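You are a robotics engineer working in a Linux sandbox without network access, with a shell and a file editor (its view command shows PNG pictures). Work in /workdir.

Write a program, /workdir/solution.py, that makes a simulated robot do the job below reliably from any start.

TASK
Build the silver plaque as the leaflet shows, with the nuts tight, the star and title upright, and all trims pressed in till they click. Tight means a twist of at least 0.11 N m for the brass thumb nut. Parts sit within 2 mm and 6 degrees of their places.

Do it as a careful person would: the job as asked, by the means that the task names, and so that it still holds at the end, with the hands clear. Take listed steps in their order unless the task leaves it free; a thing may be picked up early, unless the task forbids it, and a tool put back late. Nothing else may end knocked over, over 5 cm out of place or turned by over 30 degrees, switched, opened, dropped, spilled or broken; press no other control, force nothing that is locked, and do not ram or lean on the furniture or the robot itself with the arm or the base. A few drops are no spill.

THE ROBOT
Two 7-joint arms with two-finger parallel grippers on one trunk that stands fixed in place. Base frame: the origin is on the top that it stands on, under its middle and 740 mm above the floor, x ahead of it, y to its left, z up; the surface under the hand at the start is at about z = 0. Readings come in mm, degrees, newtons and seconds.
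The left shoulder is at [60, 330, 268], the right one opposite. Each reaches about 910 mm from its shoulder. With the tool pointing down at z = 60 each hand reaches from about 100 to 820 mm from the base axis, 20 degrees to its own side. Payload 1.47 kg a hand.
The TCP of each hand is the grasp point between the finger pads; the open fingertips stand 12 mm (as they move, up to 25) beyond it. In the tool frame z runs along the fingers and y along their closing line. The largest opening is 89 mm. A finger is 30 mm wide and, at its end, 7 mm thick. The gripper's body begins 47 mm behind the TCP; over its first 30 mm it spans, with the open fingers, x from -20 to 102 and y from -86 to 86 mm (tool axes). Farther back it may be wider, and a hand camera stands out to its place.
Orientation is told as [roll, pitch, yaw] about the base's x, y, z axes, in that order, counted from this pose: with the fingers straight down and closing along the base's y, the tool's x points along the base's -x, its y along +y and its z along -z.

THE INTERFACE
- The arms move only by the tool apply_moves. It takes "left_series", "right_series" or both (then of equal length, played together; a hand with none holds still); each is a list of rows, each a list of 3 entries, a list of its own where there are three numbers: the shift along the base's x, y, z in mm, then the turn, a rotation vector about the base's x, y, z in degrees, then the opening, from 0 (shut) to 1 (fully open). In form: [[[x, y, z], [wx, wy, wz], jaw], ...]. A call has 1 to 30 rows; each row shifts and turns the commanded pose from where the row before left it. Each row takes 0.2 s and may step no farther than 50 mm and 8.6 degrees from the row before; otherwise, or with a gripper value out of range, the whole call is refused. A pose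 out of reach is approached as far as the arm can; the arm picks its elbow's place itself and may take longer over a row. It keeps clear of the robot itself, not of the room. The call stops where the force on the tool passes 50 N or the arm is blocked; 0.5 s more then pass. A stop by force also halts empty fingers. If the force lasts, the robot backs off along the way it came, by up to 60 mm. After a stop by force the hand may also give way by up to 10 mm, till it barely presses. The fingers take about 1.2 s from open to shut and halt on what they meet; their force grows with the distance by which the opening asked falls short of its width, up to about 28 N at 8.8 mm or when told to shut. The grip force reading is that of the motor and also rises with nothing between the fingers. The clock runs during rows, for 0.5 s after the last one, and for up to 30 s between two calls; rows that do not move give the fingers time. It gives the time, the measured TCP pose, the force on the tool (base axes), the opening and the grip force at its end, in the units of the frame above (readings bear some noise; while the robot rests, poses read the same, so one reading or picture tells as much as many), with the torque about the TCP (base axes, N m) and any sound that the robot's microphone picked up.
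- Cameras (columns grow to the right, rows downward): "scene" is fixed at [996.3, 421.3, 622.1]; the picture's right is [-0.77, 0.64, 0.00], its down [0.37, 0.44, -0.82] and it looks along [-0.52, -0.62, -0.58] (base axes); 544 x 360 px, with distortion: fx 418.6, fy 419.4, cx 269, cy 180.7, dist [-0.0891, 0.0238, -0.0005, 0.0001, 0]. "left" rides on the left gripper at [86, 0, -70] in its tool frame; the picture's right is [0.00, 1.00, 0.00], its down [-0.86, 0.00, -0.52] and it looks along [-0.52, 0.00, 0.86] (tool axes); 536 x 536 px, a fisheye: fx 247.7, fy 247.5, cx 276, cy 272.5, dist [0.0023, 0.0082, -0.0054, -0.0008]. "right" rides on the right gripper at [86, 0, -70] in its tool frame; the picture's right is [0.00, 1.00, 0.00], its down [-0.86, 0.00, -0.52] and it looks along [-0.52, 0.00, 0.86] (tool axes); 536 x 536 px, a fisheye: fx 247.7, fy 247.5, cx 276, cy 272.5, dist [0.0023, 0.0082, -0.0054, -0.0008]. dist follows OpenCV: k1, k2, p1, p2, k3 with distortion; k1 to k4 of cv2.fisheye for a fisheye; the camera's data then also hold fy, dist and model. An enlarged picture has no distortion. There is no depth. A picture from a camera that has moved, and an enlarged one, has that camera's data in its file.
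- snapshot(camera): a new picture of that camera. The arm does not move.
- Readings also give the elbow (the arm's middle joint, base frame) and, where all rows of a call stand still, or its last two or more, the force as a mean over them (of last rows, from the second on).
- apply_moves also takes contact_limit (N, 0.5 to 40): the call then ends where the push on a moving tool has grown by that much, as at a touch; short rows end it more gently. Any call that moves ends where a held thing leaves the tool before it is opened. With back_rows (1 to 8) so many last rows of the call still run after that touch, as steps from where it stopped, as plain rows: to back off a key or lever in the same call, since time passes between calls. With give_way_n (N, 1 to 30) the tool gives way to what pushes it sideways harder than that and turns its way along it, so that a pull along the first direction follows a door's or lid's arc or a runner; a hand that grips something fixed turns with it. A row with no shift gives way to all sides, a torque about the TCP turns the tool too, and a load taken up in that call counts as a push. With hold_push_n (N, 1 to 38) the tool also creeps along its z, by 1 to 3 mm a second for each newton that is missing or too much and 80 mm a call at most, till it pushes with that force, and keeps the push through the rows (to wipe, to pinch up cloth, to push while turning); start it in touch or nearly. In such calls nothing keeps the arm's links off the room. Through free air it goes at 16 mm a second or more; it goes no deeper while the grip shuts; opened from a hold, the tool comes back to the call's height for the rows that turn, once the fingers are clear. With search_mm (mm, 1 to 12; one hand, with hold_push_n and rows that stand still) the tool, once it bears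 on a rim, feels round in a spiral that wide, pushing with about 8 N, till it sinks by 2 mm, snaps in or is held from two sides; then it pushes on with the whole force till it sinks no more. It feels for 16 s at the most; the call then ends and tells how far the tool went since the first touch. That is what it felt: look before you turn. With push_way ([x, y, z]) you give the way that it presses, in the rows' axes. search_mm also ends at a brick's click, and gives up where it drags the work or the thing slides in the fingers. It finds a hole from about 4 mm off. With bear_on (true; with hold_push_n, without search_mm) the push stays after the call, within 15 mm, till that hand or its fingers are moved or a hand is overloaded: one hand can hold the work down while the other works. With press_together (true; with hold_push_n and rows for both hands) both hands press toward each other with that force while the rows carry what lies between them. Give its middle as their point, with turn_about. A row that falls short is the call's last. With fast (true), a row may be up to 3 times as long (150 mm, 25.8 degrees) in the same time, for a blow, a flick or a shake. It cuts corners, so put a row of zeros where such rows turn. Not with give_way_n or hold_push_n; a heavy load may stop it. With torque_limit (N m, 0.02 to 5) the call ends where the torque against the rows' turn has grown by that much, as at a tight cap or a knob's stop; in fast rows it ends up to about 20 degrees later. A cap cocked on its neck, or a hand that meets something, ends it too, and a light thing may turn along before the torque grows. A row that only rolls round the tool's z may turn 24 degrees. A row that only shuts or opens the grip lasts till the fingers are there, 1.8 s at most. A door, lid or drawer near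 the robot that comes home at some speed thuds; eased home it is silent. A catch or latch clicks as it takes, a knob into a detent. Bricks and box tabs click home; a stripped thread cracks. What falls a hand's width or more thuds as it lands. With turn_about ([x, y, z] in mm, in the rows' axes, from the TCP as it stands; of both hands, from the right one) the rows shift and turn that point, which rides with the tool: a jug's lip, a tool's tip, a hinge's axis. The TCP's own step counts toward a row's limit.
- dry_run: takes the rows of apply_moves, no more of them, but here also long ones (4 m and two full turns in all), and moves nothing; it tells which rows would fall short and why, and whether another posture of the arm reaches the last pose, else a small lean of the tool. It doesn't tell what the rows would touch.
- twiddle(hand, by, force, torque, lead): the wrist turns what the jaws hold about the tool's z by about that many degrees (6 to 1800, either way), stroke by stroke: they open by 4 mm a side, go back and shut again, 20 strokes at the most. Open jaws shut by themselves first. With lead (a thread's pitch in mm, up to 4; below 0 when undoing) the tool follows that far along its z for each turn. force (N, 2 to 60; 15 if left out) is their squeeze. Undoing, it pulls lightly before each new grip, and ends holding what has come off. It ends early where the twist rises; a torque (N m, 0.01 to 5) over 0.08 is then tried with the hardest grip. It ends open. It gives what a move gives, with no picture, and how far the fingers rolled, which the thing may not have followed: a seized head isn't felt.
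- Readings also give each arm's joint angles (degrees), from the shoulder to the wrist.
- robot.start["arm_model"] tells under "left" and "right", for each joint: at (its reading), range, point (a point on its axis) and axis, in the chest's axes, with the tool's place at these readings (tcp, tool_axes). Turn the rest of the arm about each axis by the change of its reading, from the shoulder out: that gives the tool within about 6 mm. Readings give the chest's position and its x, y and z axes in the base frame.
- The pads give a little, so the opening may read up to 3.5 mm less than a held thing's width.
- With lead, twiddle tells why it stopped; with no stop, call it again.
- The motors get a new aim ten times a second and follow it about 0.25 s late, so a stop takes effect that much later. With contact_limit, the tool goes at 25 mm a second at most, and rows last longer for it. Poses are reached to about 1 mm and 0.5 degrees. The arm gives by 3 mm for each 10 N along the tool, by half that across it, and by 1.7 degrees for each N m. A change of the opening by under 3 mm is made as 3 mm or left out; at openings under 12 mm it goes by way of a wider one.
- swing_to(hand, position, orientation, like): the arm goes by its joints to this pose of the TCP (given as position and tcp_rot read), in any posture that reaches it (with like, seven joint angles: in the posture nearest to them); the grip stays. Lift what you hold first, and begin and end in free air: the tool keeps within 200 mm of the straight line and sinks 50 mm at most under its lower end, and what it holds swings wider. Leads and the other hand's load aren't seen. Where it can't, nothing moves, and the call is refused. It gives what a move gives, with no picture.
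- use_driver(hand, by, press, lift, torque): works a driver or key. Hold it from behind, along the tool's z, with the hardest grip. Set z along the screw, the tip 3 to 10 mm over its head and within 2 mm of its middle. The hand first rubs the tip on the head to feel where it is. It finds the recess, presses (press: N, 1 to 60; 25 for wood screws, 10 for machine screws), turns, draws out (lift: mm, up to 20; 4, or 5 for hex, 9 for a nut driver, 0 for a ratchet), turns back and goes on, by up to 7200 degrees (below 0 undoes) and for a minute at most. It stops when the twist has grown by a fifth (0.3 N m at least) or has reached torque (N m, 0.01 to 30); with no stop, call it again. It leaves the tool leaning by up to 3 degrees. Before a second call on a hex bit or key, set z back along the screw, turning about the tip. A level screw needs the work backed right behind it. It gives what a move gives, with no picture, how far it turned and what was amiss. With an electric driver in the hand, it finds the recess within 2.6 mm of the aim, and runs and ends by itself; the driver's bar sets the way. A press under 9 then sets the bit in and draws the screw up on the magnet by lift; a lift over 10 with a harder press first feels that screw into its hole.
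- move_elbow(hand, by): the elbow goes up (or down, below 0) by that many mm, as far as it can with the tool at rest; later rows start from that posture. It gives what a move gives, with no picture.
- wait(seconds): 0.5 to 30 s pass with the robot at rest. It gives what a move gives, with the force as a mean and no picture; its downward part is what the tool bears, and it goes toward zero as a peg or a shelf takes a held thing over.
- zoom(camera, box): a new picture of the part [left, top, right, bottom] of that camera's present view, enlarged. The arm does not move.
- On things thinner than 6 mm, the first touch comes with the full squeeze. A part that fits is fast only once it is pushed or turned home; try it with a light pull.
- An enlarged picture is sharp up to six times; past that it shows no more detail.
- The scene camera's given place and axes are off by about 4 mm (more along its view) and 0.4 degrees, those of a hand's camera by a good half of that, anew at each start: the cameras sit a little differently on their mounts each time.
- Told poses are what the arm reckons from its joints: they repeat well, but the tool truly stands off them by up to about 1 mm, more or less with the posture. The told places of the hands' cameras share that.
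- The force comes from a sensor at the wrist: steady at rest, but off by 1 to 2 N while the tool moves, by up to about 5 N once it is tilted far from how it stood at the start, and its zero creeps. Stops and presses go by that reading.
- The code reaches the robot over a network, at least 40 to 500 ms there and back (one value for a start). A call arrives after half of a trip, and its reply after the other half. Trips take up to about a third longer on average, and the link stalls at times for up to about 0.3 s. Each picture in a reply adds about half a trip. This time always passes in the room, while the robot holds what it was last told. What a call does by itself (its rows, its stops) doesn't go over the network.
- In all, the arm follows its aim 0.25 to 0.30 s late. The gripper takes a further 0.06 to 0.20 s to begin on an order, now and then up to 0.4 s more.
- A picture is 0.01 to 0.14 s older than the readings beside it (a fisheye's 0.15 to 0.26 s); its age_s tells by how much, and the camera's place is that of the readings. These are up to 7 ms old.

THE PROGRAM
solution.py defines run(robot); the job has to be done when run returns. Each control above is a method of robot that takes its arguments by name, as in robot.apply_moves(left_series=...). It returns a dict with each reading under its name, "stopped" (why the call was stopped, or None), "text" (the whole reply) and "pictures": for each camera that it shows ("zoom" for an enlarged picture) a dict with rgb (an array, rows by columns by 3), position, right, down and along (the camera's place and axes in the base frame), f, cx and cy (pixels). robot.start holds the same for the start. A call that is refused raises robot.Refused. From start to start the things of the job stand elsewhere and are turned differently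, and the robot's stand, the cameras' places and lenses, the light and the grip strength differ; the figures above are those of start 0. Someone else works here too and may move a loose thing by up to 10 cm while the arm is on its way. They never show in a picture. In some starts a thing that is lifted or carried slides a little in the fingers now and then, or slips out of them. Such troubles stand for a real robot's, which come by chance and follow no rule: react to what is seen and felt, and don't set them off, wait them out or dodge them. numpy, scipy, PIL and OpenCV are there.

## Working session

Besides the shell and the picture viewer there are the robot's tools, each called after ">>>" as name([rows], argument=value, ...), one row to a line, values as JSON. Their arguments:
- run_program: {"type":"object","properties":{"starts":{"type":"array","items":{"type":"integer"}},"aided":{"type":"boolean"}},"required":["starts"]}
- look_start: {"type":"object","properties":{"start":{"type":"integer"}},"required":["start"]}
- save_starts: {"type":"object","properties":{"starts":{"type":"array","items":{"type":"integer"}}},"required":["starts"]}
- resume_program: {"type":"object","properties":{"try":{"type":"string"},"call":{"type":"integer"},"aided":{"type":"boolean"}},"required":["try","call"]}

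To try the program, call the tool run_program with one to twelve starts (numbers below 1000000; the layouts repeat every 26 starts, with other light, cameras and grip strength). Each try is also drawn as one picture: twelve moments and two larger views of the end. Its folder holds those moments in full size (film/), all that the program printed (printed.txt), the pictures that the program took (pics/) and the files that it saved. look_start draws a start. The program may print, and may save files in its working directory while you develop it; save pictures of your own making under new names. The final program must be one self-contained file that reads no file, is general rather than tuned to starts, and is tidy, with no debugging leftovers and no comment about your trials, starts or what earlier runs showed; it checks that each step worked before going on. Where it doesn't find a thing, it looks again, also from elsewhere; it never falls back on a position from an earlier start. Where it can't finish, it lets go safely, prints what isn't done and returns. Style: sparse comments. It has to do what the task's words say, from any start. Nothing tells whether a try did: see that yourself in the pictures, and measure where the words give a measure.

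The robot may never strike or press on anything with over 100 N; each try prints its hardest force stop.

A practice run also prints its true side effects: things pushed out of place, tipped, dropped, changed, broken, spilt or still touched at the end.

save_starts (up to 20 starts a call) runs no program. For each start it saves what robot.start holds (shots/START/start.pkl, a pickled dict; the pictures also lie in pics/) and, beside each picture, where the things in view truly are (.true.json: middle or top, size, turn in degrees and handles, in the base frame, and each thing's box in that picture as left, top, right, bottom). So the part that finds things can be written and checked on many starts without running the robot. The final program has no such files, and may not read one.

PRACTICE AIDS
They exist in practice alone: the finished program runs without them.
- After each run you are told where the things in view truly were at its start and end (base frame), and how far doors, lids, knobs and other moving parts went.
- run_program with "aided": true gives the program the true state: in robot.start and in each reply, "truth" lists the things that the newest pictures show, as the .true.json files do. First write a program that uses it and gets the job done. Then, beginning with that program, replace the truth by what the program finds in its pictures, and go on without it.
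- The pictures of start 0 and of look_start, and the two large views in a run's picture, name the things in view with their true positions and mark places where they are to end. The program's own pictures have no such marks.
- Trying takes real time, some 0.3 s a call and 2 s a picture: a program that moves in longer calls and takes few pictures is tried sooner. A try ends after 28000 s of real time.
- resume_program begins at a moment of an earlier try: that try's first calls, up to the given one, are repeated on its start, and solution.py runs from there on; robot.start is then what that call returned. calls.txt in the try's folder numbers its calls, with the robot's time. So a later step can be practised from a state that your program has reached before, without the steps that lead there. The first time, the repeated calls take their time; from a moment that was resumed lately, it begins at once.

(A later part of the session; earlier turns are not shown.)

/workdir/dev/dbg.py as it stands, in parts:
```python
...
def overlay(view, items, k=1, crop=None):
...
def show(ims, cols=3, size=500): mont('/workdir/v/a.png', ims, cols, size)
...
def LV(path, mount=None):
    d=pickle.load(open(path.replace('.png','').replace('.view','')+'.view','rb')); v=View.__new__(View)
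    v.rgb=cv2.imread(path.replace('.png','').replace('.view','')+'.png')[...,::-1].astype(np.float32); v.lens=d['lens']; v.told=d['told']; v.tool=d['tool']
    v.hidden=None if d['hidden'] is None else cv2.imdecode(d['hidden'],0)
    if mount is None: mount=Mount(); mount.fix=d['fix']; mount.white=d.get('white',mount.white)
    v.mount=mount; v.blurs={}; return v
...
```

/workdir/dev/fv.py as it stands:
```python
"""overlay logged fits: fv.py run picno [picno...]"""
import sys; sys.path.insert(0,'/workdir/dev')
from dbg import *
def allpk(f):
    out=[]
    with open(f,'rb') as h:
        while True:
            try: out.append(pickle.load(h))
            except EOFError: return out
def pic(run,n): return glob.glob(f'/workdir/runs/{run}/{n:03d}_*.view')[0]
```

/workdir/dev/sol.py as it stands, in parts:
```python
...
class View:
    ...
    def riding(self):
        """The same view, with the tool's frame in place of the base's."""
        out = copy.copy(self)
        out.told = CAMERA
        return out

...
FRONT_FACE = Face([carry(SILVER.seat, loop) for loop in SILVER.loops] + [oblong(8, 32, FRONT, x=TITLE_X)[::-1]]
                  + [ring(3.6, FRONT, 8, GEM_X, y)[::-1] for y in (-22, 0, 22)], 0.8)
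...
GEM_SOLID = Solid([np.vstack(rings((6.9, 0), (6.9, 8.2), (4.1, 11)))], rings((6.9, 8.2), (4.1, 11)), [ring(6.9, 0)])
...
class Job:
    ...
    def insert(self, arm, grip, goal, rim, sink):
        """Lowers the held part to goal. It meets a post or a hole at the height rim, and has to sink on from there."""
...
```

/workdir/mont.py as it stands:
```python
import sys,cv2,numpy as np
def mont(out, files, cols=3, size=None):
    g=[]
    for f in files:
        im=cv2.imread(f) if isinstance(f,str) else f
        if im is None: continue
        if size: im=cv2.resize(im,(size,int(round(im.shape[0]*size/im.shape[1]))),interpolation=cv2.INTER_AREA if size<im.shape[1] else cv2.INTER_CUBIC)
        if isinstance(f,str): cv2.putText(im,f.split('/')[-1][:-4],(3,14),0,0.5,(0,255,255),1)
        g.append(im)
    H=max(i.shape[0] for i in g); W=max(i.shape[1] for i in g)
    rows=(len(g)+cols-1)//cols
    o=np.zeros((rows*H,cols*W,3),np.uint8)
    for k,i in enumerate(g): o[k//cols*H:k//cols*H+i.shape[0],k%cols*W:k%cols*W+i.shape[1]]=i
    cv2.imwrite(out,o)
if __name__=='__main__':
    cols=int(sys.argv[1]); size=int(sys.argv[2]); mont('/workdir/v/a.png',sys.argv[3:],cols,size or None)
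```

>>> run_program(starts=[39,40,41,42,43,44,45,46,47,48,49,50])

```text
start 39: the program ran to its end; ended at 1803 s after 837 calls; force stops 0; side effects: none; picture: runs/023_start39/film.png
truly, at the start (base frame, mm): plaque back middle [421.0, 56.0, 31.0], turned 89.0 degrees; brown window card middle [391.0, -205.0, 17.0], turned 90.0 degrees; black window card middle [549.0, -319.0, 17.0], turned 90.0 degrees; blue window card middle [391.0, -91.0, 17.0], turned 90.0 degrees; red window card middle [549.0, -205.0, 17.0], turned 90.0 degrees; silver window card middle [391.0, -319.0, 17.0], turned 90.0 degrees; mirror tile middle [549.0, -91.0, 16.0], turned 90.0 degrees; black collar middle [535.0, 161.0, 4.0], turned 2.0 degrees; black collar middle [361.0, 165.0, 4.0], turned 116.0 degrees; black collar middle [614.0, 163.0, 4.0], turned -130.0 degrees; black collar middle [479.0, 290.0, 10.0], turned -159.0 degrees; brass thumb nut middle [578.0, 161.0, 8.0], turned -3.0 degrees; brass thumb nut middle [484.0, 240.0, 14.0], turned -155.0 degrees; brass thumb nut middle [622.0, 228.0, 9.0], turned -86.0 degrees; brass thumb nut middle [502.0, 384.0, 14.0], turned -112.0 degrees; blue gem stud middle [519.0, 198.0, 14.0], turned 174.0 degrees
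truly, at the end (base frame, mm): plaque back middle [422.0, 59.0, 31.0], turned 90.0 degrees; brown window card middle [422.0, 59.0, 23.0], turned 90.0 degrees; black window card middle [422.0, 59.0, 28.0], turned 90.0 degrees; blue window card middle [422.0, 59.0, 33.0], turned 90.0 degrees; red window card middle [422.0, 59.0, 38.0], turned 90.0 degrees; silver window card middle [422.0, 59.0, 43.0], turned 90.0 degrees; mirror tile middle [403.0, 59.0, 22.0], turned 90.0 degrees; black collar middle [479.0, 93.0, 50.0], turned 22.0 degrees; black collar middle [479.0, 24.0, 50.0], turned 112.0 degrees; black collar middle [365.0, 24.0, 50.0], turned -172.0 degrees; black collar middle [366.0, 94.0, 50.0], turned 126.0 degrees; brass thumb nut middle [479.0, 24.0, 62.0], turned 110.0 degrees; brass thumb nut middle [479.0, 94.0, 62.0], turned -173.0 degrees; brass thumb nut middle [365.0, 94.0, 62.0], turned -117.0 degrees; brass thumb nut middle [365.0, 24.0, 62.0], turned -85.0 degrees; blue gem stud middle [446.0, 37.0, 49.0], turned 84.0 degrees
setting the small parts upright: the nut has slipped out
brown card: the brown card has slipped out
red card: the red card has slipped out
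The plaque is built.

start 40: the program ran to its end; ended at 825 s after 496 calls; force stops 0; side effects: none; picture: runs/023_start40/film.png
truly, at the start (base frame, mm): plaque back middle [433.0, 14.0, 31.0], turned 95.0 degrees; brown window card middle [391.0, -255.0, 17.0], turned 90.0 degrees; black window card middle [549.0, -369.0, 17.0], turned 90.0 degrees; blue window card middle [391.0, -141.0, 17.0], turned 90.0 degrees; red window card middle [549.0, -255.0, 17.0], turned 90.0 degrees; silver window card middle [391.0, -369.0, 17.0], turned 90.0 degrees; mirror tile middle [549.0, -141.0, 16.0], turned 90.0 degrees; black collar middle [572.0, 90.0, 4.0], turned 96.0 degrees; black collar middle [547.0, 185.0, 10.0], turned -125.0 degrees; black collar middle [554.0, 306.0, 10.0], turned 101.0 degrees; black collar middle [617.0, 162.0, 4.0], turned -105.0 degrees; brass thumb nut middle [426.0, 154.0, 14.0], turned -148.0 degrees; brass thumb nut middle [517.0, 114.0, 8.0], turned 139.0 degrees; brass thumb nut middle [597.0, 223.0, 14.0], turned -131.0 degrees; brass thumb nut middle [340.0, 318.0, 9.0], turned -95.0 degrees; blue gem stud middle [458.0, 108.0, 7.0], turned -139.0 degrees
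truly, at the end (base frame, mm): plaque back middle [434.0, 14.0, 31.0], turned 95.0 degrees; brown window card middle [434.0, 14.0, 23.0], turned 95.0 degrees; black window card middle [434.0, 15.0, 28.0], turned 95.0 degrees; blue window card middle [434.0, 14.0, 33.0], turned 95.0 degrees; red window card middle [434.0, 14.0, 38.0], turned 95.0 degrees; silver window card middle [422.0, -45.0, 37.0], turned 99.0 degrees; mirror tile middle [416.0, 12.0, 22.0], turned 95.0 degrees; black collar middle [572.0, 90.0, 4.0], turned 96.0 degrees; black collar middle [547.0, 185.0, 10.0], turned -125.0 degrees; black collar middle [550.0, 302.0, 10.0], turned 95.0 degrees; black collar middle [617.0, 162.0, 4.0], turned -105.0 degrees; brass thumb nut middle [426.0, 154.0, 14.0], turned -148.0 degrees; brass thumb nut middle [517.0, 114.0, 8.0], turned 139.0 degrees; brass thumb nut middle [597.0, 223.0, 14.0], turned -131.0 degrees; brass thumb nut middle [386.0, 323.0, 14.0], turned 5.0 degrees; blue gem stud middle [505.0, 150.0, 14.0], turned -113.0 degrees
red card: the red card has slipped out
silver card: the silver card has slipped out
silver card: the right hand did not get to [536. 166. 160.]
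silver card: the right hand did not get to [536.  89. 135.]
silver card: the right hand did not get to [536.  89. 135.]
silver card: the right hand did not get to [536.  89. 135.]
silver card: the right hand did not get to [536.  85. 135.]
silver card: the right hand did not get to [536.  89. 135.]
Not done: silver card, parking the right hand, collar, collar, collar, collar, nut, nut, nut, nut, title, red gem, blue gem, blue gem, star

start 41: the program ran to its end; ended at 1425 s after 715 calls; force stops 0; side effects: none; picture: runs/023_start41/film.png
truly, at the start (base frame, mm): plaque back middle [418.0, -36.0, 31.0], turned 90.0 degrees; brown window card middle [391.0, -305.0, 17.0], turned 90.0 degrees; black window card middle [549.0, -419.0, 17.0], turned 90.0 degrees; blue window card middle [391.0, -191.0, 17.0], turned 90.0 degrees; red window card middle [549.0, -305.0, 17.0], turned 90.0 degrees; silver window card middle [391.0, -419.0, 17.0], turned 90.0 degrees; mirror tile middle [549.0, -191.0, 16.0], turned 90.0 degrees; black collar middle [574.0, 140.0, 10.0], turned 147.0 degrees; black collar middle [397.0, 133.0, 10.0], turned -9.0 degrees; black collar middle [536.0, 292.0, 10.0], turned 109.0 degrees; black collar middle [619.0, 110.0, 4.0], turned -25.0 degrees; brass thumb nut middle [578.0, 64.0, 8.0], turned 113.0 degrees; brass thumb nut middle [467.0, 109.0, 14.0], turned 64.0 degrees; brass thumb nut middle [511.0, 220.0, 14.0], turned 90.0 degrees; brass thumb nut middle [497.0, 317.0, 9.0], turned 175.0 degrees; blue gem stud middle [507.0, 58.0, 8.0], turned -38.0 degrees
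truly, at the end (base frame, mm): plaque back middle [420.0, -32.0, 31.0], turned 90.0 degrees; brown window card middle [420.0, -32.0, 23.0], turned 90.0 degrees; black window card middle [421.0, -33.0, 28.0], turned 90.0 degrees; blue window card middle [420.0, -33.0, 33.0], turned 90.0 degrees; red window card middle [421.0, -32.0, 38.0], turned 90.0 degrees; silver window card middle [420.0, -33.0, 43.0], turned 90.0 degrees; mirror tile middle [402.0, -32.0, 22.0], turned 90.0 degrees; black collar middle [364.0, -67.0, 50.0], turned 106.0 degrees; black collar middle [477.0, 3.0, 50.0], turned -38.0 degrees; black collar middle [364.0, 2.0, 50.0], turned 51.0 degrees; black collar middle [478.0, -67.0, 50.0], turned -97.0 degrees; brass thumb nut middle [477.0, 3.0, 62.0], turned -134.0 degrees; brass thumb nut middle [478.0, -67.0, 62.0], turned 120.0 degrees; brass thumb nut middle [363.0, 2.0, 62.0], turned 146.0 degrees; brass thumb nut middle [364.0, -68.0, 62.0], turned 58.0 degrees; blue gem stud middle [444.0, -11.0, 49.0], turned 9.0 degrees
The plaque is built.

start 42: the program ran to its end; ended at 1988 s after 963 calls; force stops 0; side effects: none; picture: runs/023_start42/film.png
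truly, at the start (base frame, mm): plaque back middle [429.0, 61.0, 31.0], turned 96.0 degrees; brown window card middle [391.0, -205.0, 17.0], turned 90.0 degrees; black window card middle [549.0, -319.0, 17.0], turned 90.0 degrees; blue window card middle [391.0, -91.0, 17.0], turned 90.0 degrees; red window card middle [549.0, -205.0, 17.0], turned 90.0 degrees; silver window card middle [391.0, -319.0, 17.0], turned 90.0 degrees; mirror tile middle [549.0, -91.0, 16.0], turned 90.0 degrees; black collar middle [551.0, 166.0, 4.0], turned -94.0 degrees; black collar middle [572.0, 129.0, 4.0], turned 51.0 degrees; black collar middle [610.0, 237.0, 8.0], turned 100.0 degrees; black collar middle [581.0, 284.0, 10.0], turned -14.0 degrees; brass thumb nut middle [374.0, 223.0, 14.0], turned 149.0 degrees; brass thumb nut middle [418.0, 216.0, 14.0], turned 135.0 degrees; brass thumb nut middle [375.0, 293.0, 14.0], turned 101.0 degrees; brass thumb nut middle [576.0, 408.0, 9.0], turned 4.0 degrees; blue gem stud middle [476.0, 195.0, 14.0], turned 28.0 degrees
truly, at the end (base frame, mm): plaque back middle [428.0, 65.0, 31.0], turned 97.0 degrees; brown window card middle [428.0, 65.0, 23.0], turned 97.0 degrees; black window card middle [428.0, 65.0, 28.0], turned 97.0 degrees; blue window card middle [428.0, 65.0, 33.0], turned 97.0 degrees; red window card middle [428.0, 65.0, 38.0], turned 97.0 degrees; silver window card middle [428.0, 65.0, 43.0], turned 97.0 degrees; mirror tile middle [409.0, 63.0, 22.0], turned 97.0 degrees; black collar middle [480.0, 107.0, 50.0], turned -95.0 degrees; black collar middle [488.0, 37.0, 50.0], turned -28.0 degrees; black collar middle [367.0, 93.0, 50.0], turned 37.0 degrees; black collar middle [376.0, 24.0, 50.0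], turned -71.0 degrees; brass thumb nut middle [376.0, 23.0, 62.0], turned -141.0 degrees; brass thumb nut middle [489.0, 37.0, 62.0], turned 166.0 degrees; brass thumb nut middle [367.0, 93.0, 62.0], turned 148.0 degrees; brass thumb nut middle [480.0, 107.0, 62.0], turned -115.0 degrees; blue gem stud middle [454.0, 46.0, 49.0], turned -55.0 degrees
setting the small parts upright: the left hand did not get to [570. 368.  57.]
setting the small parts upright: the left hand did not get to [571. 368.  57.]
silver card: the silver card has slipped out
collar: the collar has slipped out
The plaque is built.

start 43: the program ran to its end; ended at 1554 s after 735 calls; force stops 0; side effects: none; picture: runs/023_start43/film.png
truly, at the start (base frame, mm): plaque back middle [475.0, -32.0, 31.0], turned -86.0 degrees; brown window card middle [391.0, -305.0, 17.0], turned 90.0 degrees; black window card middle [549.0, -419.0, 17.0], turned 90.0 degrees; blue window card middle [391.0, -191.0, 17.0], turned 90.0 degrees; red window card middle [549.0, -305.0, 17.0], turned 90.0 degrees; silver window card middle [391.0, -419.0, 17.0], turned 90.0 degrees; mirror tile middle [549.0, -191.0, 16.0], turned 90.0 degrees; black collar middle [413.0, 150.0, 10.0], turned 85.0 degrees; black collar middle [554.0, 67.0, 7.0], turned -9.0 degrees; black collar middle [616.0, 254.0, 4.0], turned 72.0 degrees; black collar middle [397.0, 258.0, 10.0], turned -53.0 degrees; brass thumb nut middle [461.0, 64.0, 8.0], turned -1.0 degrees; brass thumb nut middle [565.0, 160.0, 14.0], turned -41.0 degrees; brass thumb nut middle [615.0, 112.0, 11.0], turned 108.0 degrees; brass thumb nut middle [617.0, 180.0, 8.0], turned 82.0 degrees; blue gem stud middle [513.0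, 66.0, 8.0], turned 120.0 degrees
truly, at the end (base frame, mm): plaque back middle [474.0, -32.0, 31.0], turned -86.0 degrees; black window card middle [474.0, -32.0, 28.0], turned -86.0 degrees; blue window card middle [474.0, -32.0, 33.0], turned -86.0 degrees; red window card middle [474.0, -31.0, 38.0], turned -86.0 degrees; silver window card middle [474.0, -32.0, 43.0], turned -86.0 degrees; mirror tile middle [493.0, -30.0, 22.0], turned 94.0 degrees; black collar middle [420.0, -70.0, 50.0], turned 11.0 degrees; black collar middle [528.0, 7.0, 50.0], turned -65.0 degrees; black collar middle [415.0, 0.0, 50.0], turned -19.0 degrees; black collar middle [533.0, -62.0, 50.0], turned -113.0 degrees; brass thumb nut middle [419.0, -70.0, 62.0], turned 99.0 degrees; brass thumb nut middle [528.0, 7.0, 62.0], turned 6.0 degrees; brass thumb nut middle [533.0, -63.0, 62.0], turned -153.0 degrees; brass thumb nut middle [414.0, -1.0, 62.0], turned 7.0 degrees; blue gem stud middle [451.0, -55.0, 49.0], turned 160.0 degrees; red gem stud middle [450.0, -34.0, 49.0], turned -33.0 degrees
The plaque is built.

start 44: the program ran to its end; ended at 1372 s after 746 calls; force stops 0; side effects: none; picture: runs/023_start44/film.png
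truly, at the start (base frame, mm): plaque back middle [427.0, 59.0, 31.0], turned 83.0 degrees; brown window card middle [391.0, -205.0, 17.0], turned 90.0 degrees; black window card middle [549.0, -319.0, 17.0], turned 90.0 degrees; blue window card middle [391.0, -91.0, 17.0], turned 90.0 degrees; red window card middle [549.0, -205.0, 17.0], turned 90.0 degrees; silver window card middle [391.0, -319.0, 17.0], turned 90.0 degrees; mirror tile middle [549.0, -91.0, 16.0], turned 90.0 degrees; black collar middle [495.0, 161.0, 4.0], turned 98.0 degrees; black collar middle [570.0, 258.0, 10.0], turned 90.0 degrees; black collar middle [481.0, 344.0, 10.0], turned 60.0 degrees; black collar middle [519.0, 307.0, 10.0], turned 120.0 degrees; brass thumb nut middle [551.0, 128.0, 8.0], turned -4.0 degrees; brass thumb nut middle [515.0, 258.0, 14.0], turned 90.0 degrees; brass thumb nut middle [422.0, 364.0, 14.0], turned -79.0 degrees; brass thumb nut middle [617.0, 210.0, 8.0], turned -174.0 degrees; blue gem stud middle [418.0, 212.0, 14.0], turned 97.0 degrees
truly, at the end (base frame, mm): plaque back middle [425.0, 62.0, 31.0], turned 83.0 degrees; brown window card middle [425.0, 62.0, 23.0], turned 83.0 degrees; black window card middle [425.0, 62.0, 28.0], turned 83.0 degrees; blue window card middle [425.0, 62.0, 33.0], turned 83.0 degrees; red window card middle [425.0, 61.0, 38.0], turned 83.0 degrees; silver window card middle [425.0, 61.0, 43.0], turned 83.0 degrees; mirror tile middle [406.0, 63.0, 22.0], turned 83.0 degrees; black collar middle [477.0, 20.0, 50.0], turned 99.0 degrees; black collar middle [372.0, 103.0, 50.0], turned 21.0 degrees; black collar middle [485.0, 89.0, 50.0], turned -30.0 degrees; black collar middle [364.0, 33.0, 50.0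], turned 60.0 degrees; brass thumb nut middle [364.0, 33.0, 62.0], turned 61.0 degrees; brass thumb nut middle [372.0, 103.0, 62.0], turned 146.0 degrees; brass thumb nut middle [485.0, 90.0, 62.0], turned -41.0 degrees; brass thumb nut middle [477.0, 20.0, 62.0], turned -149.0 degrees; blue gem stud middle [446.0, 37.0, 49.0], turned 2.0 degrees
collar: the fingers missed the collar
The plaque is built.

start 45: the program ran to its end; ended at 1458 s after 752 calls; force stops 0; side effects: none; picture: runs/023_start45/film.png
truly, at the start (base frame, mm): plaque back middle [447.0, 69.0, 31.0], turned 91.0 degrees; brown window card middle [391.0, -205.0, 17.0], turned 90.0 degrees; black window card middle [549.0, -319.0, 17.0], turned 90.0 degrees; blue window card middle [391.0, -91.0, 17.0], turned 90.0 degrees; red window card middle [549.0, -205.0, 17.0], turned 90.0 degrees; silver window card middle [391.0, -319.0, 17.0], turned 90.0 degrees; mirror tile middle [549.0, -91.0, 16.0], turned 90.0 degrees; black collar middle [571.0, 155.0, 4.0], turned -179.0 degrees; black collar middle [481.0, 183.0, 10.0], turned 52.0 degrees; black collar middle [536.0, 348.0, 10.0], turned -171.0 degrees; black collar middle [598.0, 254.0, 10.0], turned -59.0 degrees; brass thumb nut middle [389.0, 230.0, 14.0], turned 96.0 degrees; brass thumb nut middle [415.0, 176.0, 14.0], turned 19.0 degrees; brass thumb nut middle [578.0, 347.0, 14.0], turned -163.0 degrees; brass thumb nut middle [617.0, 320.0, 8.0], turned -19.0 degrees; blue gem stud middle [480.0, 218.0, 14.0], turned -13.0 degrees
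truly, at the end (base frame, mm): plaque back middle [445.0, 74.0, 31.0], turned 94.0 degrees; brown window card middle [445.0, 74.0, 23.0], turned 94.0 degrees; black window card middle [446.0, 74.0, 28.0], turned 95.0 degrees; blue window card middle [446.0, 74.0, 33.0], turned 95.0 degrees; red window card middle [445.0, 73.0, 38.0], turned 95.0 degrees; silver window card middle [445.0, 74.0, 43.0], turned 95.0 degrees; mirror tile middle [426.0, 72.0, 22.0], turned 94.0 degrees; black collar middle [386.0, 104.0, 50.0], turned -174.0 degrees; black collar middle [505.0, 44.0, 50.0], turned -3.0 degrees; black collar middle [499.0, 113.0, 50.0], turned -160.0 degrees; black collar middle [391.0, 34.0, 50.0], turned -108.0 degrees; brass thumb nut middle [391.0, 34.0, 62.0], turned 165.0 degrees; brass thumb nut middle [500.0, 113.0, 62.0], turned 38.0 degrees; brass thumb nut middle [386.0, 104.0, 62.0], turned -103.0 degrees; brass thumb nut middle [505.0, 43.0, 62.0], turned 2.0 degrees; blue gem stud middle [471.0, 54.0, 49.0], turned -98.0 degrees
red card: the red card has slipped out
collar: the fingers missed the collar
The plaque is built.

start 46: the program ran to its end; ended at 1407 s after 737 calls; force stops 0; side effects: none; picture: runs/023_start46/film.png
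truly, at the start (base frame, mm): plaque back middle [422.0, 25.0, 31.0], turned -95.0 degrees; brown window card middle [391.0, -255.0, 17.0], turned 90.0 degrees; black window card middle [549.0, -369.0, 17.0], turned 90.0 degrees; blue window card middle [391.0, -141.0, 17.0], turned 90.0 degrees; red window card middle [549.0, -255.0, 17.0], turned 90.0 degrees; silver window card middle [391.0, -369.0, 17.0], turned 90.0 degrees; mirror tile middle [549.0, -141.0, 16.0], turned 90.0 degrees; black collar middle [364.0, 129.0, 10.0], turned 150.0 degrees; black collar middle [541.0, 100.0, 4.0], turned 165.0 degrees; black collar middle [481.0, 354.0, 4.0], turned -92.0 degrees; black collar middle [610.0, 178.0, 8.0], turned 57.0 degrees; brass thumb nut middle [409.0, 175.0, 14.0], turned -156.0 degrees; brass thumb nut middle [581.0, 117.0, 11.0], turned 169.0 degrees; brass thumb nut middle [427.0, 333.0, 14.0], turned 20.0 degrees; brass thumb nut middle [375.0, 354.0, 8.0], turned -8.0 degrees; blue gem stud middle [415.0, 129.0, 14.0], turned -52.0 degrees
truly, at the end (base frame, mm): plaque back middle [418.0, 21.0, 31.0], turned -95.0 degrees; brown window card middle [418.0, 21.0, 23.0], turned -95.0 degrees; black window card middle [418.0, 21.0, 28.0], turned -95.0 degrees; blue window card middle [418.0, 21.0, 33.0], turned -95.0 degrees; red window card middle [418.0, 22.0, 38.0], turned -95.0 degrees; silver window card middle [418.0, 22.0, 43.0], turned -95.0 degrees; mirror tile middle [437.0, 20.0, 22.0], turned 85.0 degrees; black collar middle [477.0, 51.0, 50.0], turned 121.0 degrees; black collar middle [471.0, -18.0, 50.0], turned 156.0 degrees; black collar middle [364.0, 61.0, 50.0], turned -96.0 degrees; black collar middle [358.0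, -9.0, 50.0], turned 62.0 degrees; brass thumb nut middle [471.0, -19.0, 62.0], turned -91.0 degrees; brass thumb nut middle [477.0, 51.0, 62.0], turned -129.0 degrees; brass thumb nut middle [358.0, -9.0, 62.0], turned 66.0 degrees; brass thumb nut middle [364.0, 61.0, 62.0], turned 97.0 degrees; blue gem stud middle [392.0, 2.0, 49.0], turned -39.0 degrees
The plaque is built.

start 47: the program ran to its end; ended at 1684 s after 744 calls; force stops 0; side effects: none; picture: runs/023_start47/film.png
truly, at the start (base frame, mm): plaque back middle [472.0, 62.0, 31.0], turned 89.0 degrees; brown window card middle [417.0, -203.0, 17.0], turned 90.0 degrees; black window card middle [574.0, -318.0, 17.0], turned 90.0 degrees; blue window card middle [417.0, -89.0, 17.0], turned 90.0 degrees; red window card middle [575.0, -204.0, 17.0], turned 90.0 degrees; silver window card middle [416.0, -317.0, 17.0], turned 90.0 degrees; mirror tile middle [575.0, -90.0, 16.0], turned 90.0 degrees; black collar middle [577.0, 261.0, 10.0], turned -135.0 degrees; black collar middle [481.0, 247.0, 10.0], turned 26.0 degrees; black collar middle [497.0, 388.0, 10.0], turned -96.0 degrees; black collar middle [413.0, 305.0, 10.0], turned -173.0 degrees; brass thumb nut middle [440.0, 141.0, 8.0], turned -77.0 degrees; brass thumb nut middle [515.0, 258.0, 14.0], turned 90.0 degrees; brass thumb nut middle [438.0, 404.0, 11.0], turned 98.0 degrees; brass thumb nut middle [396.0, 377.0, 14.0], turned -154.0 degrees; blue gem stud middle [546.0, 197.0, 14.0], turned 108.0 degrees
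truly, at the end (base frame, mm): plaque back middle [469.0, 61.0, 31.0], turned 89.0 degrees; brown window card middle [469.0, 62.0, 23.0], turned 89.0 degrees; black window card middle [469.0, 62.0, 28.0], turned 89.0 degrees; blue window card middle [469.0, 61.0, 33.0], turned 89.0 degrees; red window card middle [469.0, 62.0, 38.0], turned 89.0 degrees; silver window card middle [469.0, 61.0, 43.0], turned 89.0 degrees; mirror tile middle [450.0, 61.0, 22.0], turned 89.0 degrees; black collar middle [413.0, 97.0, 50.0], turned 158.0 degrees; black collar middle [526.0, 26.0, 50.0], turned -66.0 degrees; black collar middle [412.0, 27.0, 50.0], turned -166.0 degrees; black collar middle [526.0, 95.0, 50.0], turned 115.0 degrees; brass thumb nut middle [526.0, 26.0, 62.0], turned 52.0 degrees; brass thumb nut middle [413.0, 97.0, 62.0], turned 143.0 degrees; brass thumb nut middle [527.0, 96.0, 62.0], turned 153.0 degrees; brass thumb nut middle [412.0, 27.0, 62.0], turned -124.0 degrees; blue gem stud middle [493.0, 39.0, 49.0], turned 10.0 degrees
The plaque is built.

start 48: the program ran to its end; ended at 1503 s after 767 calls; force stops 0; side effects: none; picture: runs/023_start48/film.png
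truly, at the start (base frame, mm): plaque back middle [425.0, -34.0, 31.0], turned 83.0 degrees; brown window card middle [391.0, -305.0, 17.0], turned 90.0 degrees; black window card middle [549.0, -419.0, 17.0], turned 90.0 degrees; blue window card middle [391.0, -191.0, 17.0], turned 90.0 degrees; red window card middle [549.0, -305.0, 17.0], turned 90.0 degrees; silver window card middle [391.0, -419.0, 17.0], turned 90.0 degrees; mirror tile middle [549.0, -191.0, 16.0], turned 90.0 degrees; black collar middle [582.0, 48.0, 4.0], turned -141.0 degrees; black collar middle [428.0, 114.0, 10.0], turned 96.0 degrees; black collar middle [386.0, 276.0, 10.0], turned -95.0 degrees; black collar middle [361.0, 237.0, 10.0], turned -92.0 degrees; brass thumb nut middle [548.0, 120.0, 14.0], turned -60.0 degrees; brass thumb nut middle [512.0, 106.0, 14.0], turned 27.0 degrees; brass thumb nut middle [343.0, 121.0, 8.0], turned -92.0 degrees; brass thumb nut middle [416.0, 215.0, 14.0], turned 95.0 degrees; blue gem stud middle [526.0, 67.0, 8.0], turned -152.0 degrees
truly, at the end (base frame, mm): plaque back middle [425.0, -33.0, 31.0], turned 83.0 degrees; brown window card middle [426.0, -32.0, 23.0], turned 83.0 degrees; black window card middle [425.0, -33.0, 28.0], turned 84.0 degrees; blue window card middle [426.0, -32.0, 33.0], turned 83.0 degrees; red window card middle [426.0, -33.0, 38.0], turned 83.0 degrees; silver window card middle [426.0, -32.0, 43.0], turned 83.0 degrees; mirror tile middle [407.0, -30.0, 22.0], turned 83.0 degrees; black collar middle [486.0, -5.0, 50.0], turned -172.0 degrees; black collar middle [478.0, -74.0, 50.0], turned 4.0 degrees; black collar middle [373.0, 8.0, 50.0], turned -156.0 degrees; black collar middle [365.0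, -61.0, 50.0], turned -140.0 degrees; brass thumb nut middle [373.0, 9.0, 62.0], turned -5.0 degrees; brass thumb nut middle [365.0, -61.0, 62.0], turned 83.0 degrees; brass thumb nut middle [478.0, -74.0, 62.0], turned -78.0 degrees; brass thumb nut middle [486.0, -5.0, 62.0], turned 120.0 degrees; blue gem stud middle [452.0, -13.0, 49.0], turned -141.0 degrees
nut: the nut is no longer where it was
The plaque is built.

start 49: the program ran to its end; ended at 1469 s after 775 calls; force stops 0; side effects: none; picture: runs/023_start49/film.png
truly, at the start (base frame, mm): plaque back middle [462.0, 16.0, 31.0], turned 92.0 degrees; brown window card middle [391.0, -255.0, 17.0], turned 90.0 degrees; black window card middle [549.0, -369.0, 17.0], turned 90.0 degrees; blue window card middle [391.0, -141.0, 17.0], turned 90.0 degrees; red window card middle [549.0, -255.0, 17.0], turned 90.0 degrees; silver window card middle [391.0, -369.0, 17.0], turned 90.0 degrees; mirror tile middle [549.0, -141.0, 16.0], turned 90.0 degrees; black collar middle [513.0, 156.0, 10.0], turned 15.0 degrees; black collar middle [545.0, 156.0, 10.0], turned 83.0 degrees; black collar middle [505.0, 389.0, 4.0], turned 41.0 degrees; black collar middle [510.0, 331.0, 10.0], turned -104.0 degrees; brass thumb nut middle [492.0, 110.0, 8.0], turned 132.0 degrees; brass thumb nut middle [414.0, 111.0, 9.0], turned -174.0 degrees; brass thumb nut middle [536.0, 240.0, 14.0], turned -42.0 degrees; brass thumb nut middle [489.0, 288.0, 14.0], turned 2.0 degrees; blue gem stud middle [358.0, 160.0, 14.0], turned 93.0 degrees
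truly, at the end (base frame, mm): plaque back middle [461.0, 18.0, 31.0], turned 92.0 degrees; brown window card middle [461.0, 18.0, 23.0], turned 91.0 degrees; black window card middle [461.0, 18.0, 28.0], turned 92.0 degrees; blue window card middle [461.0, 18.0, 33.0], turned 92.0 degrees; red window card middle [461.0, 17.0, 38.0], turned 92.0 degrees; silver window card middle [461.0, 18.0, 43.0], turned 92.0 degrees; mirror tile middle [442.0, 18.0, 22.0], turned 91.0 degrees; black collar middle [519.0, -16.0, 50.0], turned -31.0 degrees; black collar middle [517.0, 54.0, 50.0], turned 24.0 degrees; black collar middle [405.0, -19.0, 50.0], turned -34.0 degrees; black collar middle [403.0, 51.0, 50.0], turned -160.0 degrees; brass thumb nut middle [519.0, -16.0, 62.0], turned -128.0 degrees; brass thumb nut middle [405.0, -19.0, 62.0], turned -99.0 degrees; brass thumb nut middle [403.0, 51.0, 62.0], turned -59.0 degrees; brass thumb nut middle [517.0, 54.0, 62.0], turned 49.0 degrees; blue gem stud middle [484.0, 41.0, 49.0], turned 113.0 degrees
The plaque is built.

start 50: the program ran to its end; ended at 2318 s after 1265 calls; force stops 0; side effects: none; picture: runs/023_start50/film.png
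truly, at the start (base frame, mm): plaque back middle [397.0, -70.0, 31.0], turned 99.0 degrees; brown window card middle [391.0, -355.0, 17.0], turned 90.0 degrees; black window card middle [549.0, -469.0, 17.0], turned 90.0 degrees; blue window card middle [391.0, -241.0, 17.0], turned 90.0 degrees; red window card middle [549.0, -355.0, 17.0], turned 90.0 degrees; silver window card middle [391.0, -469.0, 17.0], turned 90.0 degrees; mirror tile middle [549.0, -241.0, 16.0], turned 90.0 degrees; black collar middle [523.0, 15.0, 4.0], turned -134.0 degrees; black collar middle [500.0, 59.0, 10.0], turned 0.0 degrees; black collar middle [617.0, 223.0, 4.0], turned -116.0 degrees; black collar middle [531.0, 145.0, 10.0], turned -178.0 degrees; brass thumb nut middle [375.0, 71.0, 14.0], turned -26.0 degrees; brass thumb nut middle [534.0, 78.0, 14.0], turned 67.0 degrees; brass thumb nut middle [594.0, 93.0, 14.0], turned 156.0 degrees; brass thumb nut middle [479.0, 137.0, 14.0], turned 117.0 degrees; blue gem stud middle [424.0, 29.0, 14.0], turned 20.0 degrees
truly, at the end (base frame, mm): plaque back middle [399.0, -69.0, 31.0], turned 97.0 degrees; brown window card middle [399.0, -69.0, 23.0], turned 98.0 degrees; black window card middle [399.0, -69.0, 28.0], turned 97.0 degrees; blue window card middle [399.0, -70.0, 33.0], turned 98.0 degrees; red window card middle [398.0, -69.0, 38.0], turned 98.0 degrees; silver window card middle [399.0, -70.0, 43.0], turned 97.0 degrees; mirror tile middle [380.0, -71.0, 22.0], turned 97.0 degrees; black collar middle [459.0, -97.0, 50.0], turned -133.0 degrees; black collar middle [338.0, -42.0, 50.0], turned -24.0 degrees; black collar middle [450.0, -27.0, 50.0], turned 155.0 degrees; black collar middle [347.0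, -111.0, 50.0], turned 135.0 degrees; brass thumb nut middle [338.0, -42.0, 62.0], turned 36.0 degrees; brass thumb nut middle [451.0, -27.0, 62.0], turned 136.0 degrees; brass thumb nut middle [347.0, -112.0, 62.0], turned -152.0 degrees; brass thumb nut middle [460.0, -97.0, 62.0], turned 130.0 degrees; blue gem stud middle [401.0, 50.0, 14.0], turned 167.0 degrees
blue gem: the blue gem is not in its place
blue gem: the blue gem lies where it cannot be gripped
blue gem: the blue gem lies where it cannot be gripped
blue gem: the blue gem lies where it cannot be gripped
blue gem: the blue gem lies where it cannot be gripped
blue gem: the blue gem lies where it cannot be gripped
blue gem: the blue gem lies where it cannot be gripped
Not done: blue gem, blue gem, star
```

```bash
cd /workdir; f=""; for r in 39 41 42 43 44 45 46 47 48 49; do f="$f $(ls runs/023_start$r/*.png | grep -v film | tail -1)"; done; echo $f; python3 mont.py 5 380 $f
```

```text
runs/023_start39/208_.png runs/023_start41/160_.png runs/023_start42/235_.png runs/023_start43/169_.png runs/023_start44/181_.png runs/023_start45/186_.png runs/023_start46/168_.png runs/023_start47/167_.png runs/023_start48/182_.png runs/023_start49/176_.png
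```

View /workdir/v/a.png

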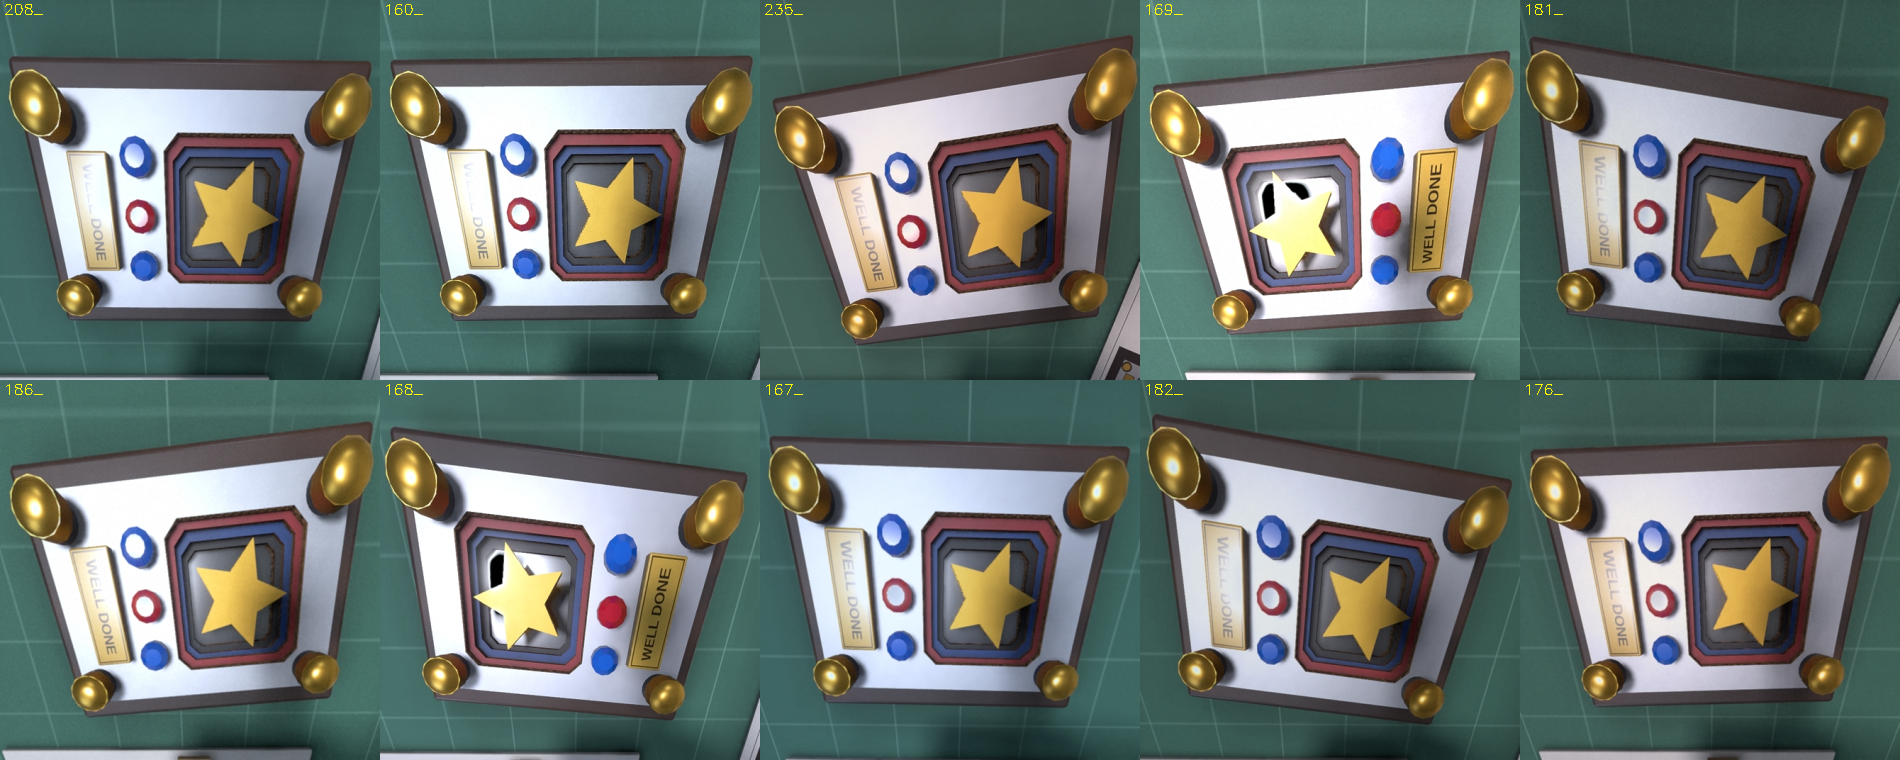

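```bash
cd /workdir && grep -c leant runs/023_*/log.txt | tr '\n' ' '; echo; awk '/==== step 20/{f=1} f' runs/023_start50/log.txt | grep -v "look_from" | sed -e 's/  */ /g' -e 's/, /,/g' -e 's/ Tz [^ ]*//' -e 's/ E \[[^]]*\]//' | cut -c1-180 | head -48
```

```text
runs/023_start39/log.txt:0 runs/023_start40/log.txt:0 runs/023_start41/log.txt:0 runs/023_start42/log.txt:12 runs/023_start43/log.txt:1 runs/023_start44/log.txt:0 runs/023_start45/log.txt:0 runs/023_start46/log.txt:0 runs/023_start47/log.txt:2 runs/023_start48/log.txt:0 runs/023_start49/log.txt:3 runs/023_start50/log.txt:0 
==== step 20 blue gem after call 613 real 2589
#614 1186s l go<travel<confirm 14 [453.7,84.9,81.2] [0.0,-0.3,120.1] F [0.2,0.8,0.8] gap 22.7 0.1 j7 -22.6 
 pic 136_confirm
 fit confirm<pick<fetch [449.09 93.94 11. ] tilt 0 yaw 0.0 d [-0.17 0.72 0. 0. 0. 0. ] q 0.71
 TAKE blue gem [454.26 84.56 37.53] yaw 120 held [-10. 0. 26.53] open 22.6 score 10.4
#616 1188s l go<take<pick 4 [453.7,85.3,50.7] [0.0,-0.3,120.1] F [0.4,0.8,0.7] gap 22.7 0.1 j7 -20.7 
#617 1189s l settle<take<pick 3 [454.7,84.7,51.4] [0.3,0.1,120.1] F [0.0,0.6,0.5] gap 22.7 0.1 j7 -21.4 
#618 1191s l feel<take<pick 6 [454.7,84.8,37.1] [0.3,0.1,120.1] F [0.2,0.9,0.8] gap 22.7 0.0 j7 -20.4 
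#619 1192s l grip<take<pick 1 [454.7,84.8,37.2] [0.2,0.1,120.1] F [0.4,1.0,0.9] gap 14.0 19.8 j7 -20.4 
#620 1194s l feel<rise<take 4 [454.3,84.5,51.4] [0.3,0.1,120.1] F [0.1,0.9,0.6] gap 14.0 19.1 j7 -21.3 
 fit fit_plaque<see_plaque<bring [398.47 -69.06 -0.08] tilt 0 yaw -172.3 d [ 0.16 -0.06 -0.08 0. 0. 0.03] q 0.80
 fit fit_plaque<see_plaque<bring [398.47 -69.06 -0.08] tilt 0 yaw -172.3 d [ 0.16 -0.06 -0.08 0. 0. 0.03] q 0.80
#623 1198s l go<travel<bring 8 [419.2,-95.7,108.9] [-0.1,0.0,49.5] F [0.2,1.0,0.7] gap 14.0 19.9 j7 -68.4 
 pic 138_check_held
 fit check_held<bring<put_trim [-12.04 0.37 26.2 ] tilt 180 yaw 0.0 d [-2.03 0.37 0. 0. 0. 0. ] q 0.79
 fit check_held<bring<put_trim [-10.38 0.08 29.01] tilt 175 yaw -120.0 d [-0.37 0.08 2.81 0. -4.92 -0. ] q 0.19
 pic 139_sight
 fit sight<bring<put_trim [397.95 -68.94 0. ] tilt 0 yaw -172.5 d [-0.52 0.13 0. 0. 0. -0.23] q 0.52
 fit sight<bring<put_trim [397.95 -68.94 0. ] tilt 0 yaw -172.5 d [-0.52 0.13 0. 0. 0. -0.23] q 0.52
#626 1201s l go<insert<bring 6 [416.8,-96.5,78.7] [-0.1,0.0,49.6] F [0.1,0.8,0.6] gap 14.0 20.0 j7 -66.7 
#627 1202s l settle<insert<bring 3 [417.5,-97.2,78.5] [0.4,0.1,49.5] F [0.0,0.9,0.9] gap 14.0 19.2 j7 -67.0 
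#628 1204s l feel<insert<bring 8 [417.9,-96.3,73.9] [0.4,0.0,49.6] F [1.1,2.4,0.5] gap 14.0 19.7 j7 -66.8 ['stopped in row 7 (left hand): the force on the'] 
#629 1205s l grip<release<put_trim 1 [417.4,-97.3,74.4] [0.4,0.0,49.1] F [0.2,1.0,0.6] gap 18.0 0.1 j7 -67.2 
#630 1207s l feel<rise<release 4 [417.4,-97.0,88.9] [0.3,0.0,49.1] F [0.2,0.6,0.7] gap 18.0 0.1 j7 -67.8 
 fit fit_plaque<see_plaque<check_trim [398.07 -69.7 0.07] tilt 0 yaw -172.4 d [-0.84 -1.4 0.07 0. 0. 0.15] q 0.80
 fit fit_plaque<see_plaque<check_trim [398.07 -69.7 0.07] tilt 0 yaw -172.4 d [-0.84 -1.39 0.07 0. 0. 0.15] q 0.80
 pic 141_check_trim
 fit check_trim<put_trim [424.61 -88.47 45.8 ] tilt 0 yaw -172.4 d [-0.16 -0.13 0. 0. 0. 0. ] q 0.06
!!!! TROUBLE the blue gem is not in its place ['put_trim','check_trim']
 fit survey<refresh<fetch [449.37 135.84 0. ] tilt 0 yaw -0.2 d [-0.03 0.04 0. 0. 0. -0.18] q 0.45
 fit fit_plaque<see_plaque<on_plaque [398.12 -69.03 0.07] tilt 0 yaw -172.4 d [ 0.04 0.67 0.07 0. 0. -0.04] q 0.81
 fit fit_plaque<see_plaque<on_plaque [398.12 -69.03 0.07] tilt 0 yaw -172.4 d [ 0.04 0.67 0.07 0. 0. -0.04] q 0.81
 pic 147_on_plaque
 LOCATE blue gem [431.76 -84.15 53.48] tilt 93 yaw 127.3 q 0.69 from [428.12 -81.03 50.8 ]
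#651 1237s l go<travel<confirm 19 [423.1,29.1,82.0] [0.0,0.0,119.9] F [0.1,1.0,0.4] gap 22.7 0.1 j7 -16.7 
 pic 151_confirm
 fit confirm<pick<tidy [423.23 29.48 10.5 ] tilt 0 yaw 0.0 d [-0.08 0.07 0. 0. 0. 0. ] q 0.83
 TAKE blue gem [423.3 29.41 37.03] yaw 120 held [ 0. 0. 26.53] open 22.6 score 7.2
#653 1238s l go<take<pick 4 [423.5,28.8,51.7] [0.0,0.0,119.9] F [0.1,0.8,0.6] gap 22.7 0.1 j7 -15.4 
#654 1239s l settle<take<pick 3 [422.4,29.2,51.6] [-0.1,0.0,120.2] F [0.2,0.9,0.3] gap 22.7 0.1 j7 -15.0 
#655 1241s l settle<take<pick 3 [423.8,29.5,51.5] [0.0,0.0,119.9] F [0.3,0.9,0.4] gap 22.7 0.0 j7 -15.4 
#656 1242s l feel<take<pick 6 [423.5,29.8,37.4] [0.0,0.0,119.9] F [0.1,0.9,0.7] gap 22.7 0.1 j7 -14.8 
#657 1244s l grip<take<pick 1 [423.5,29.8,37.4] [0.0,0.0,119.9] F [0.1,0.9,0.5] gap 14.0 19.6 j7 -14.8 
#658 1245s l feel<rise<take 4 [423.3,29.7,51.2] [0.0,0.0,119.9] F [0.2,0.7,0.6] gap 14.0 19.1 j7 -15.4 
#659 1249s l go<travel<set_down 8 [399.2,51.6,59.6] [0.0,-0.1,124.9] F [0.2,1.0,0.5] gap 14.0 19.8 j7 -12.1 
#660 1250s l feel<set_down<tidy 6 [399.7,51.4,43.2] [0.0,-0.1,124.9] F [0.3,0.8,0.6] gap 14.0 19.4 j7 -11.1 
#661 1253s l feel<set_down<tidy 13 [399.4,51.3,37.1] [0.0,-0.1,124.9] F [0.1,1.0,1.2] gap 14.0 19.7 j7 -10.8 ['stopped in row 10 (left hand): the force on th'] 
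#662 1255s l grip<release<set_down 1 [399.5,51.3,37.1] [0.0,-0.1,124.9] F [0.1,0.8,0.7] gap 22.0 0.0 j7 -10.8 
```

```bash
cd /workdir && cat > /tmp/t2.py <<'E'
import sys; sys.path.insert(0,'/workdir/dev')
from fv import *
r='023_start50'
F=allpk(f'/workdir/runs/{r}/fits.pkl')
ims=[]
v=LV(pic(r,138)).riding(); f=[x for x in F if x[0]==138]
ims.append(overlay(v,[(GEM_SOLID,f[0][3]),(GEM_SOLID,f[0][2])]))
v=LV(pic(r,139)); f=[x for x in F if x[0]==139]
ims.append(overlay(v,[(FRONT_FACE,f[0][3])]))
ims.append(LV(pic(r,141)).rgb[...,::-1].astype(np.uint8))
ims.append(LV(pic(r,147)).rgb[...,::-1].astype(np.uint8))
show(ims,4,480)
E
python3 /tmp/t2.py; for r in 39 41 42 43 44 45 46 47 48 49 50; do echo -n "$r: "; grep "fit check_held<bring<put_trim" runs/023_start$r/log.txt | awk 'NR%2==1' | sed -e 's/.* d \[ */[/' -e 's/  */ /g' | awk '{printf "%s %s q%s | ", $1,$2,$NF}'; echo; done
```

```text
39: [0.45 0.48 q0.89 | [0.53 0.48 q0.68 | [0.07 0.54 q0.85 | [0.19 0.46 q0.76 | [0. 0.43 q0.84 | 
41: [-0.06 0.12 q0.83 | [0.68 0.13 q0.71 | [0.95 0.12 q0.85 | [0.91 0.12 q0.78 | [1.19 -0. q0.86 | 
42: [-0.15 0.08 q0.96 | [0.29 0.09 q0.76 | [0.12 0.08 q0.78 | [0.49 0.01 q0.78 | [0.24 0.2 q0.88 | 
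43: [0.23 0.41 q0.73 | [0.18 0.42 q0.61 | [0.3 0.38 q0.78 | [-0.12 0.43 q0.71 | [0.61 0.53 q0.93 | 
44: [0.54 0.21 q0.95 | [0.6 0.21 q0.62 | [0.85 0.2 q0.83 | [1.23 0.21 q0.74 | [1.23 0.07 q0.82 | 
45: [-0.58 0.06 q0.82 | [0.31 0.04 q0.68 | [0.45 0.09 q0.81 | [0.47 0.02 q0.70 | [0.51 -0.06 q0.90 | 
46: [0.16 0.19 q0.86 | [-0.65 0.15 q0.43 | [-0.52 0.14 q0.60 | [-1.82 0.4 q0.67 | [0.2 0.34 q0.92 | 
47: [-1.32 0.13 q0.93 | [-1.08 0.1 q0.65 | [-0.61 0.19 q0.86 | [-0.66 0.11 q0.76 | [-0.95 0.22 q0.84 | 
48: [1.06 -0.02 q0.80 | [0.37 -0.07 q0.71 | [0.18 -0.14 q0.84 | [0.36 0.03 q0.69 | [-0.23 -0.1 q0.80 | 
49: [0.71 -0.09 q0.70 | [0.45 -0.19 q0.69 | [0.01 -0.26 q0.83 | [0.12 -0.08 q0.72 | [0.34 -0.34 q0.82 | 
50: [0.8 0.37 q0.80 | [0.21 0.35 q0.76 | [-2.03 0.37 q0.79 | 
```

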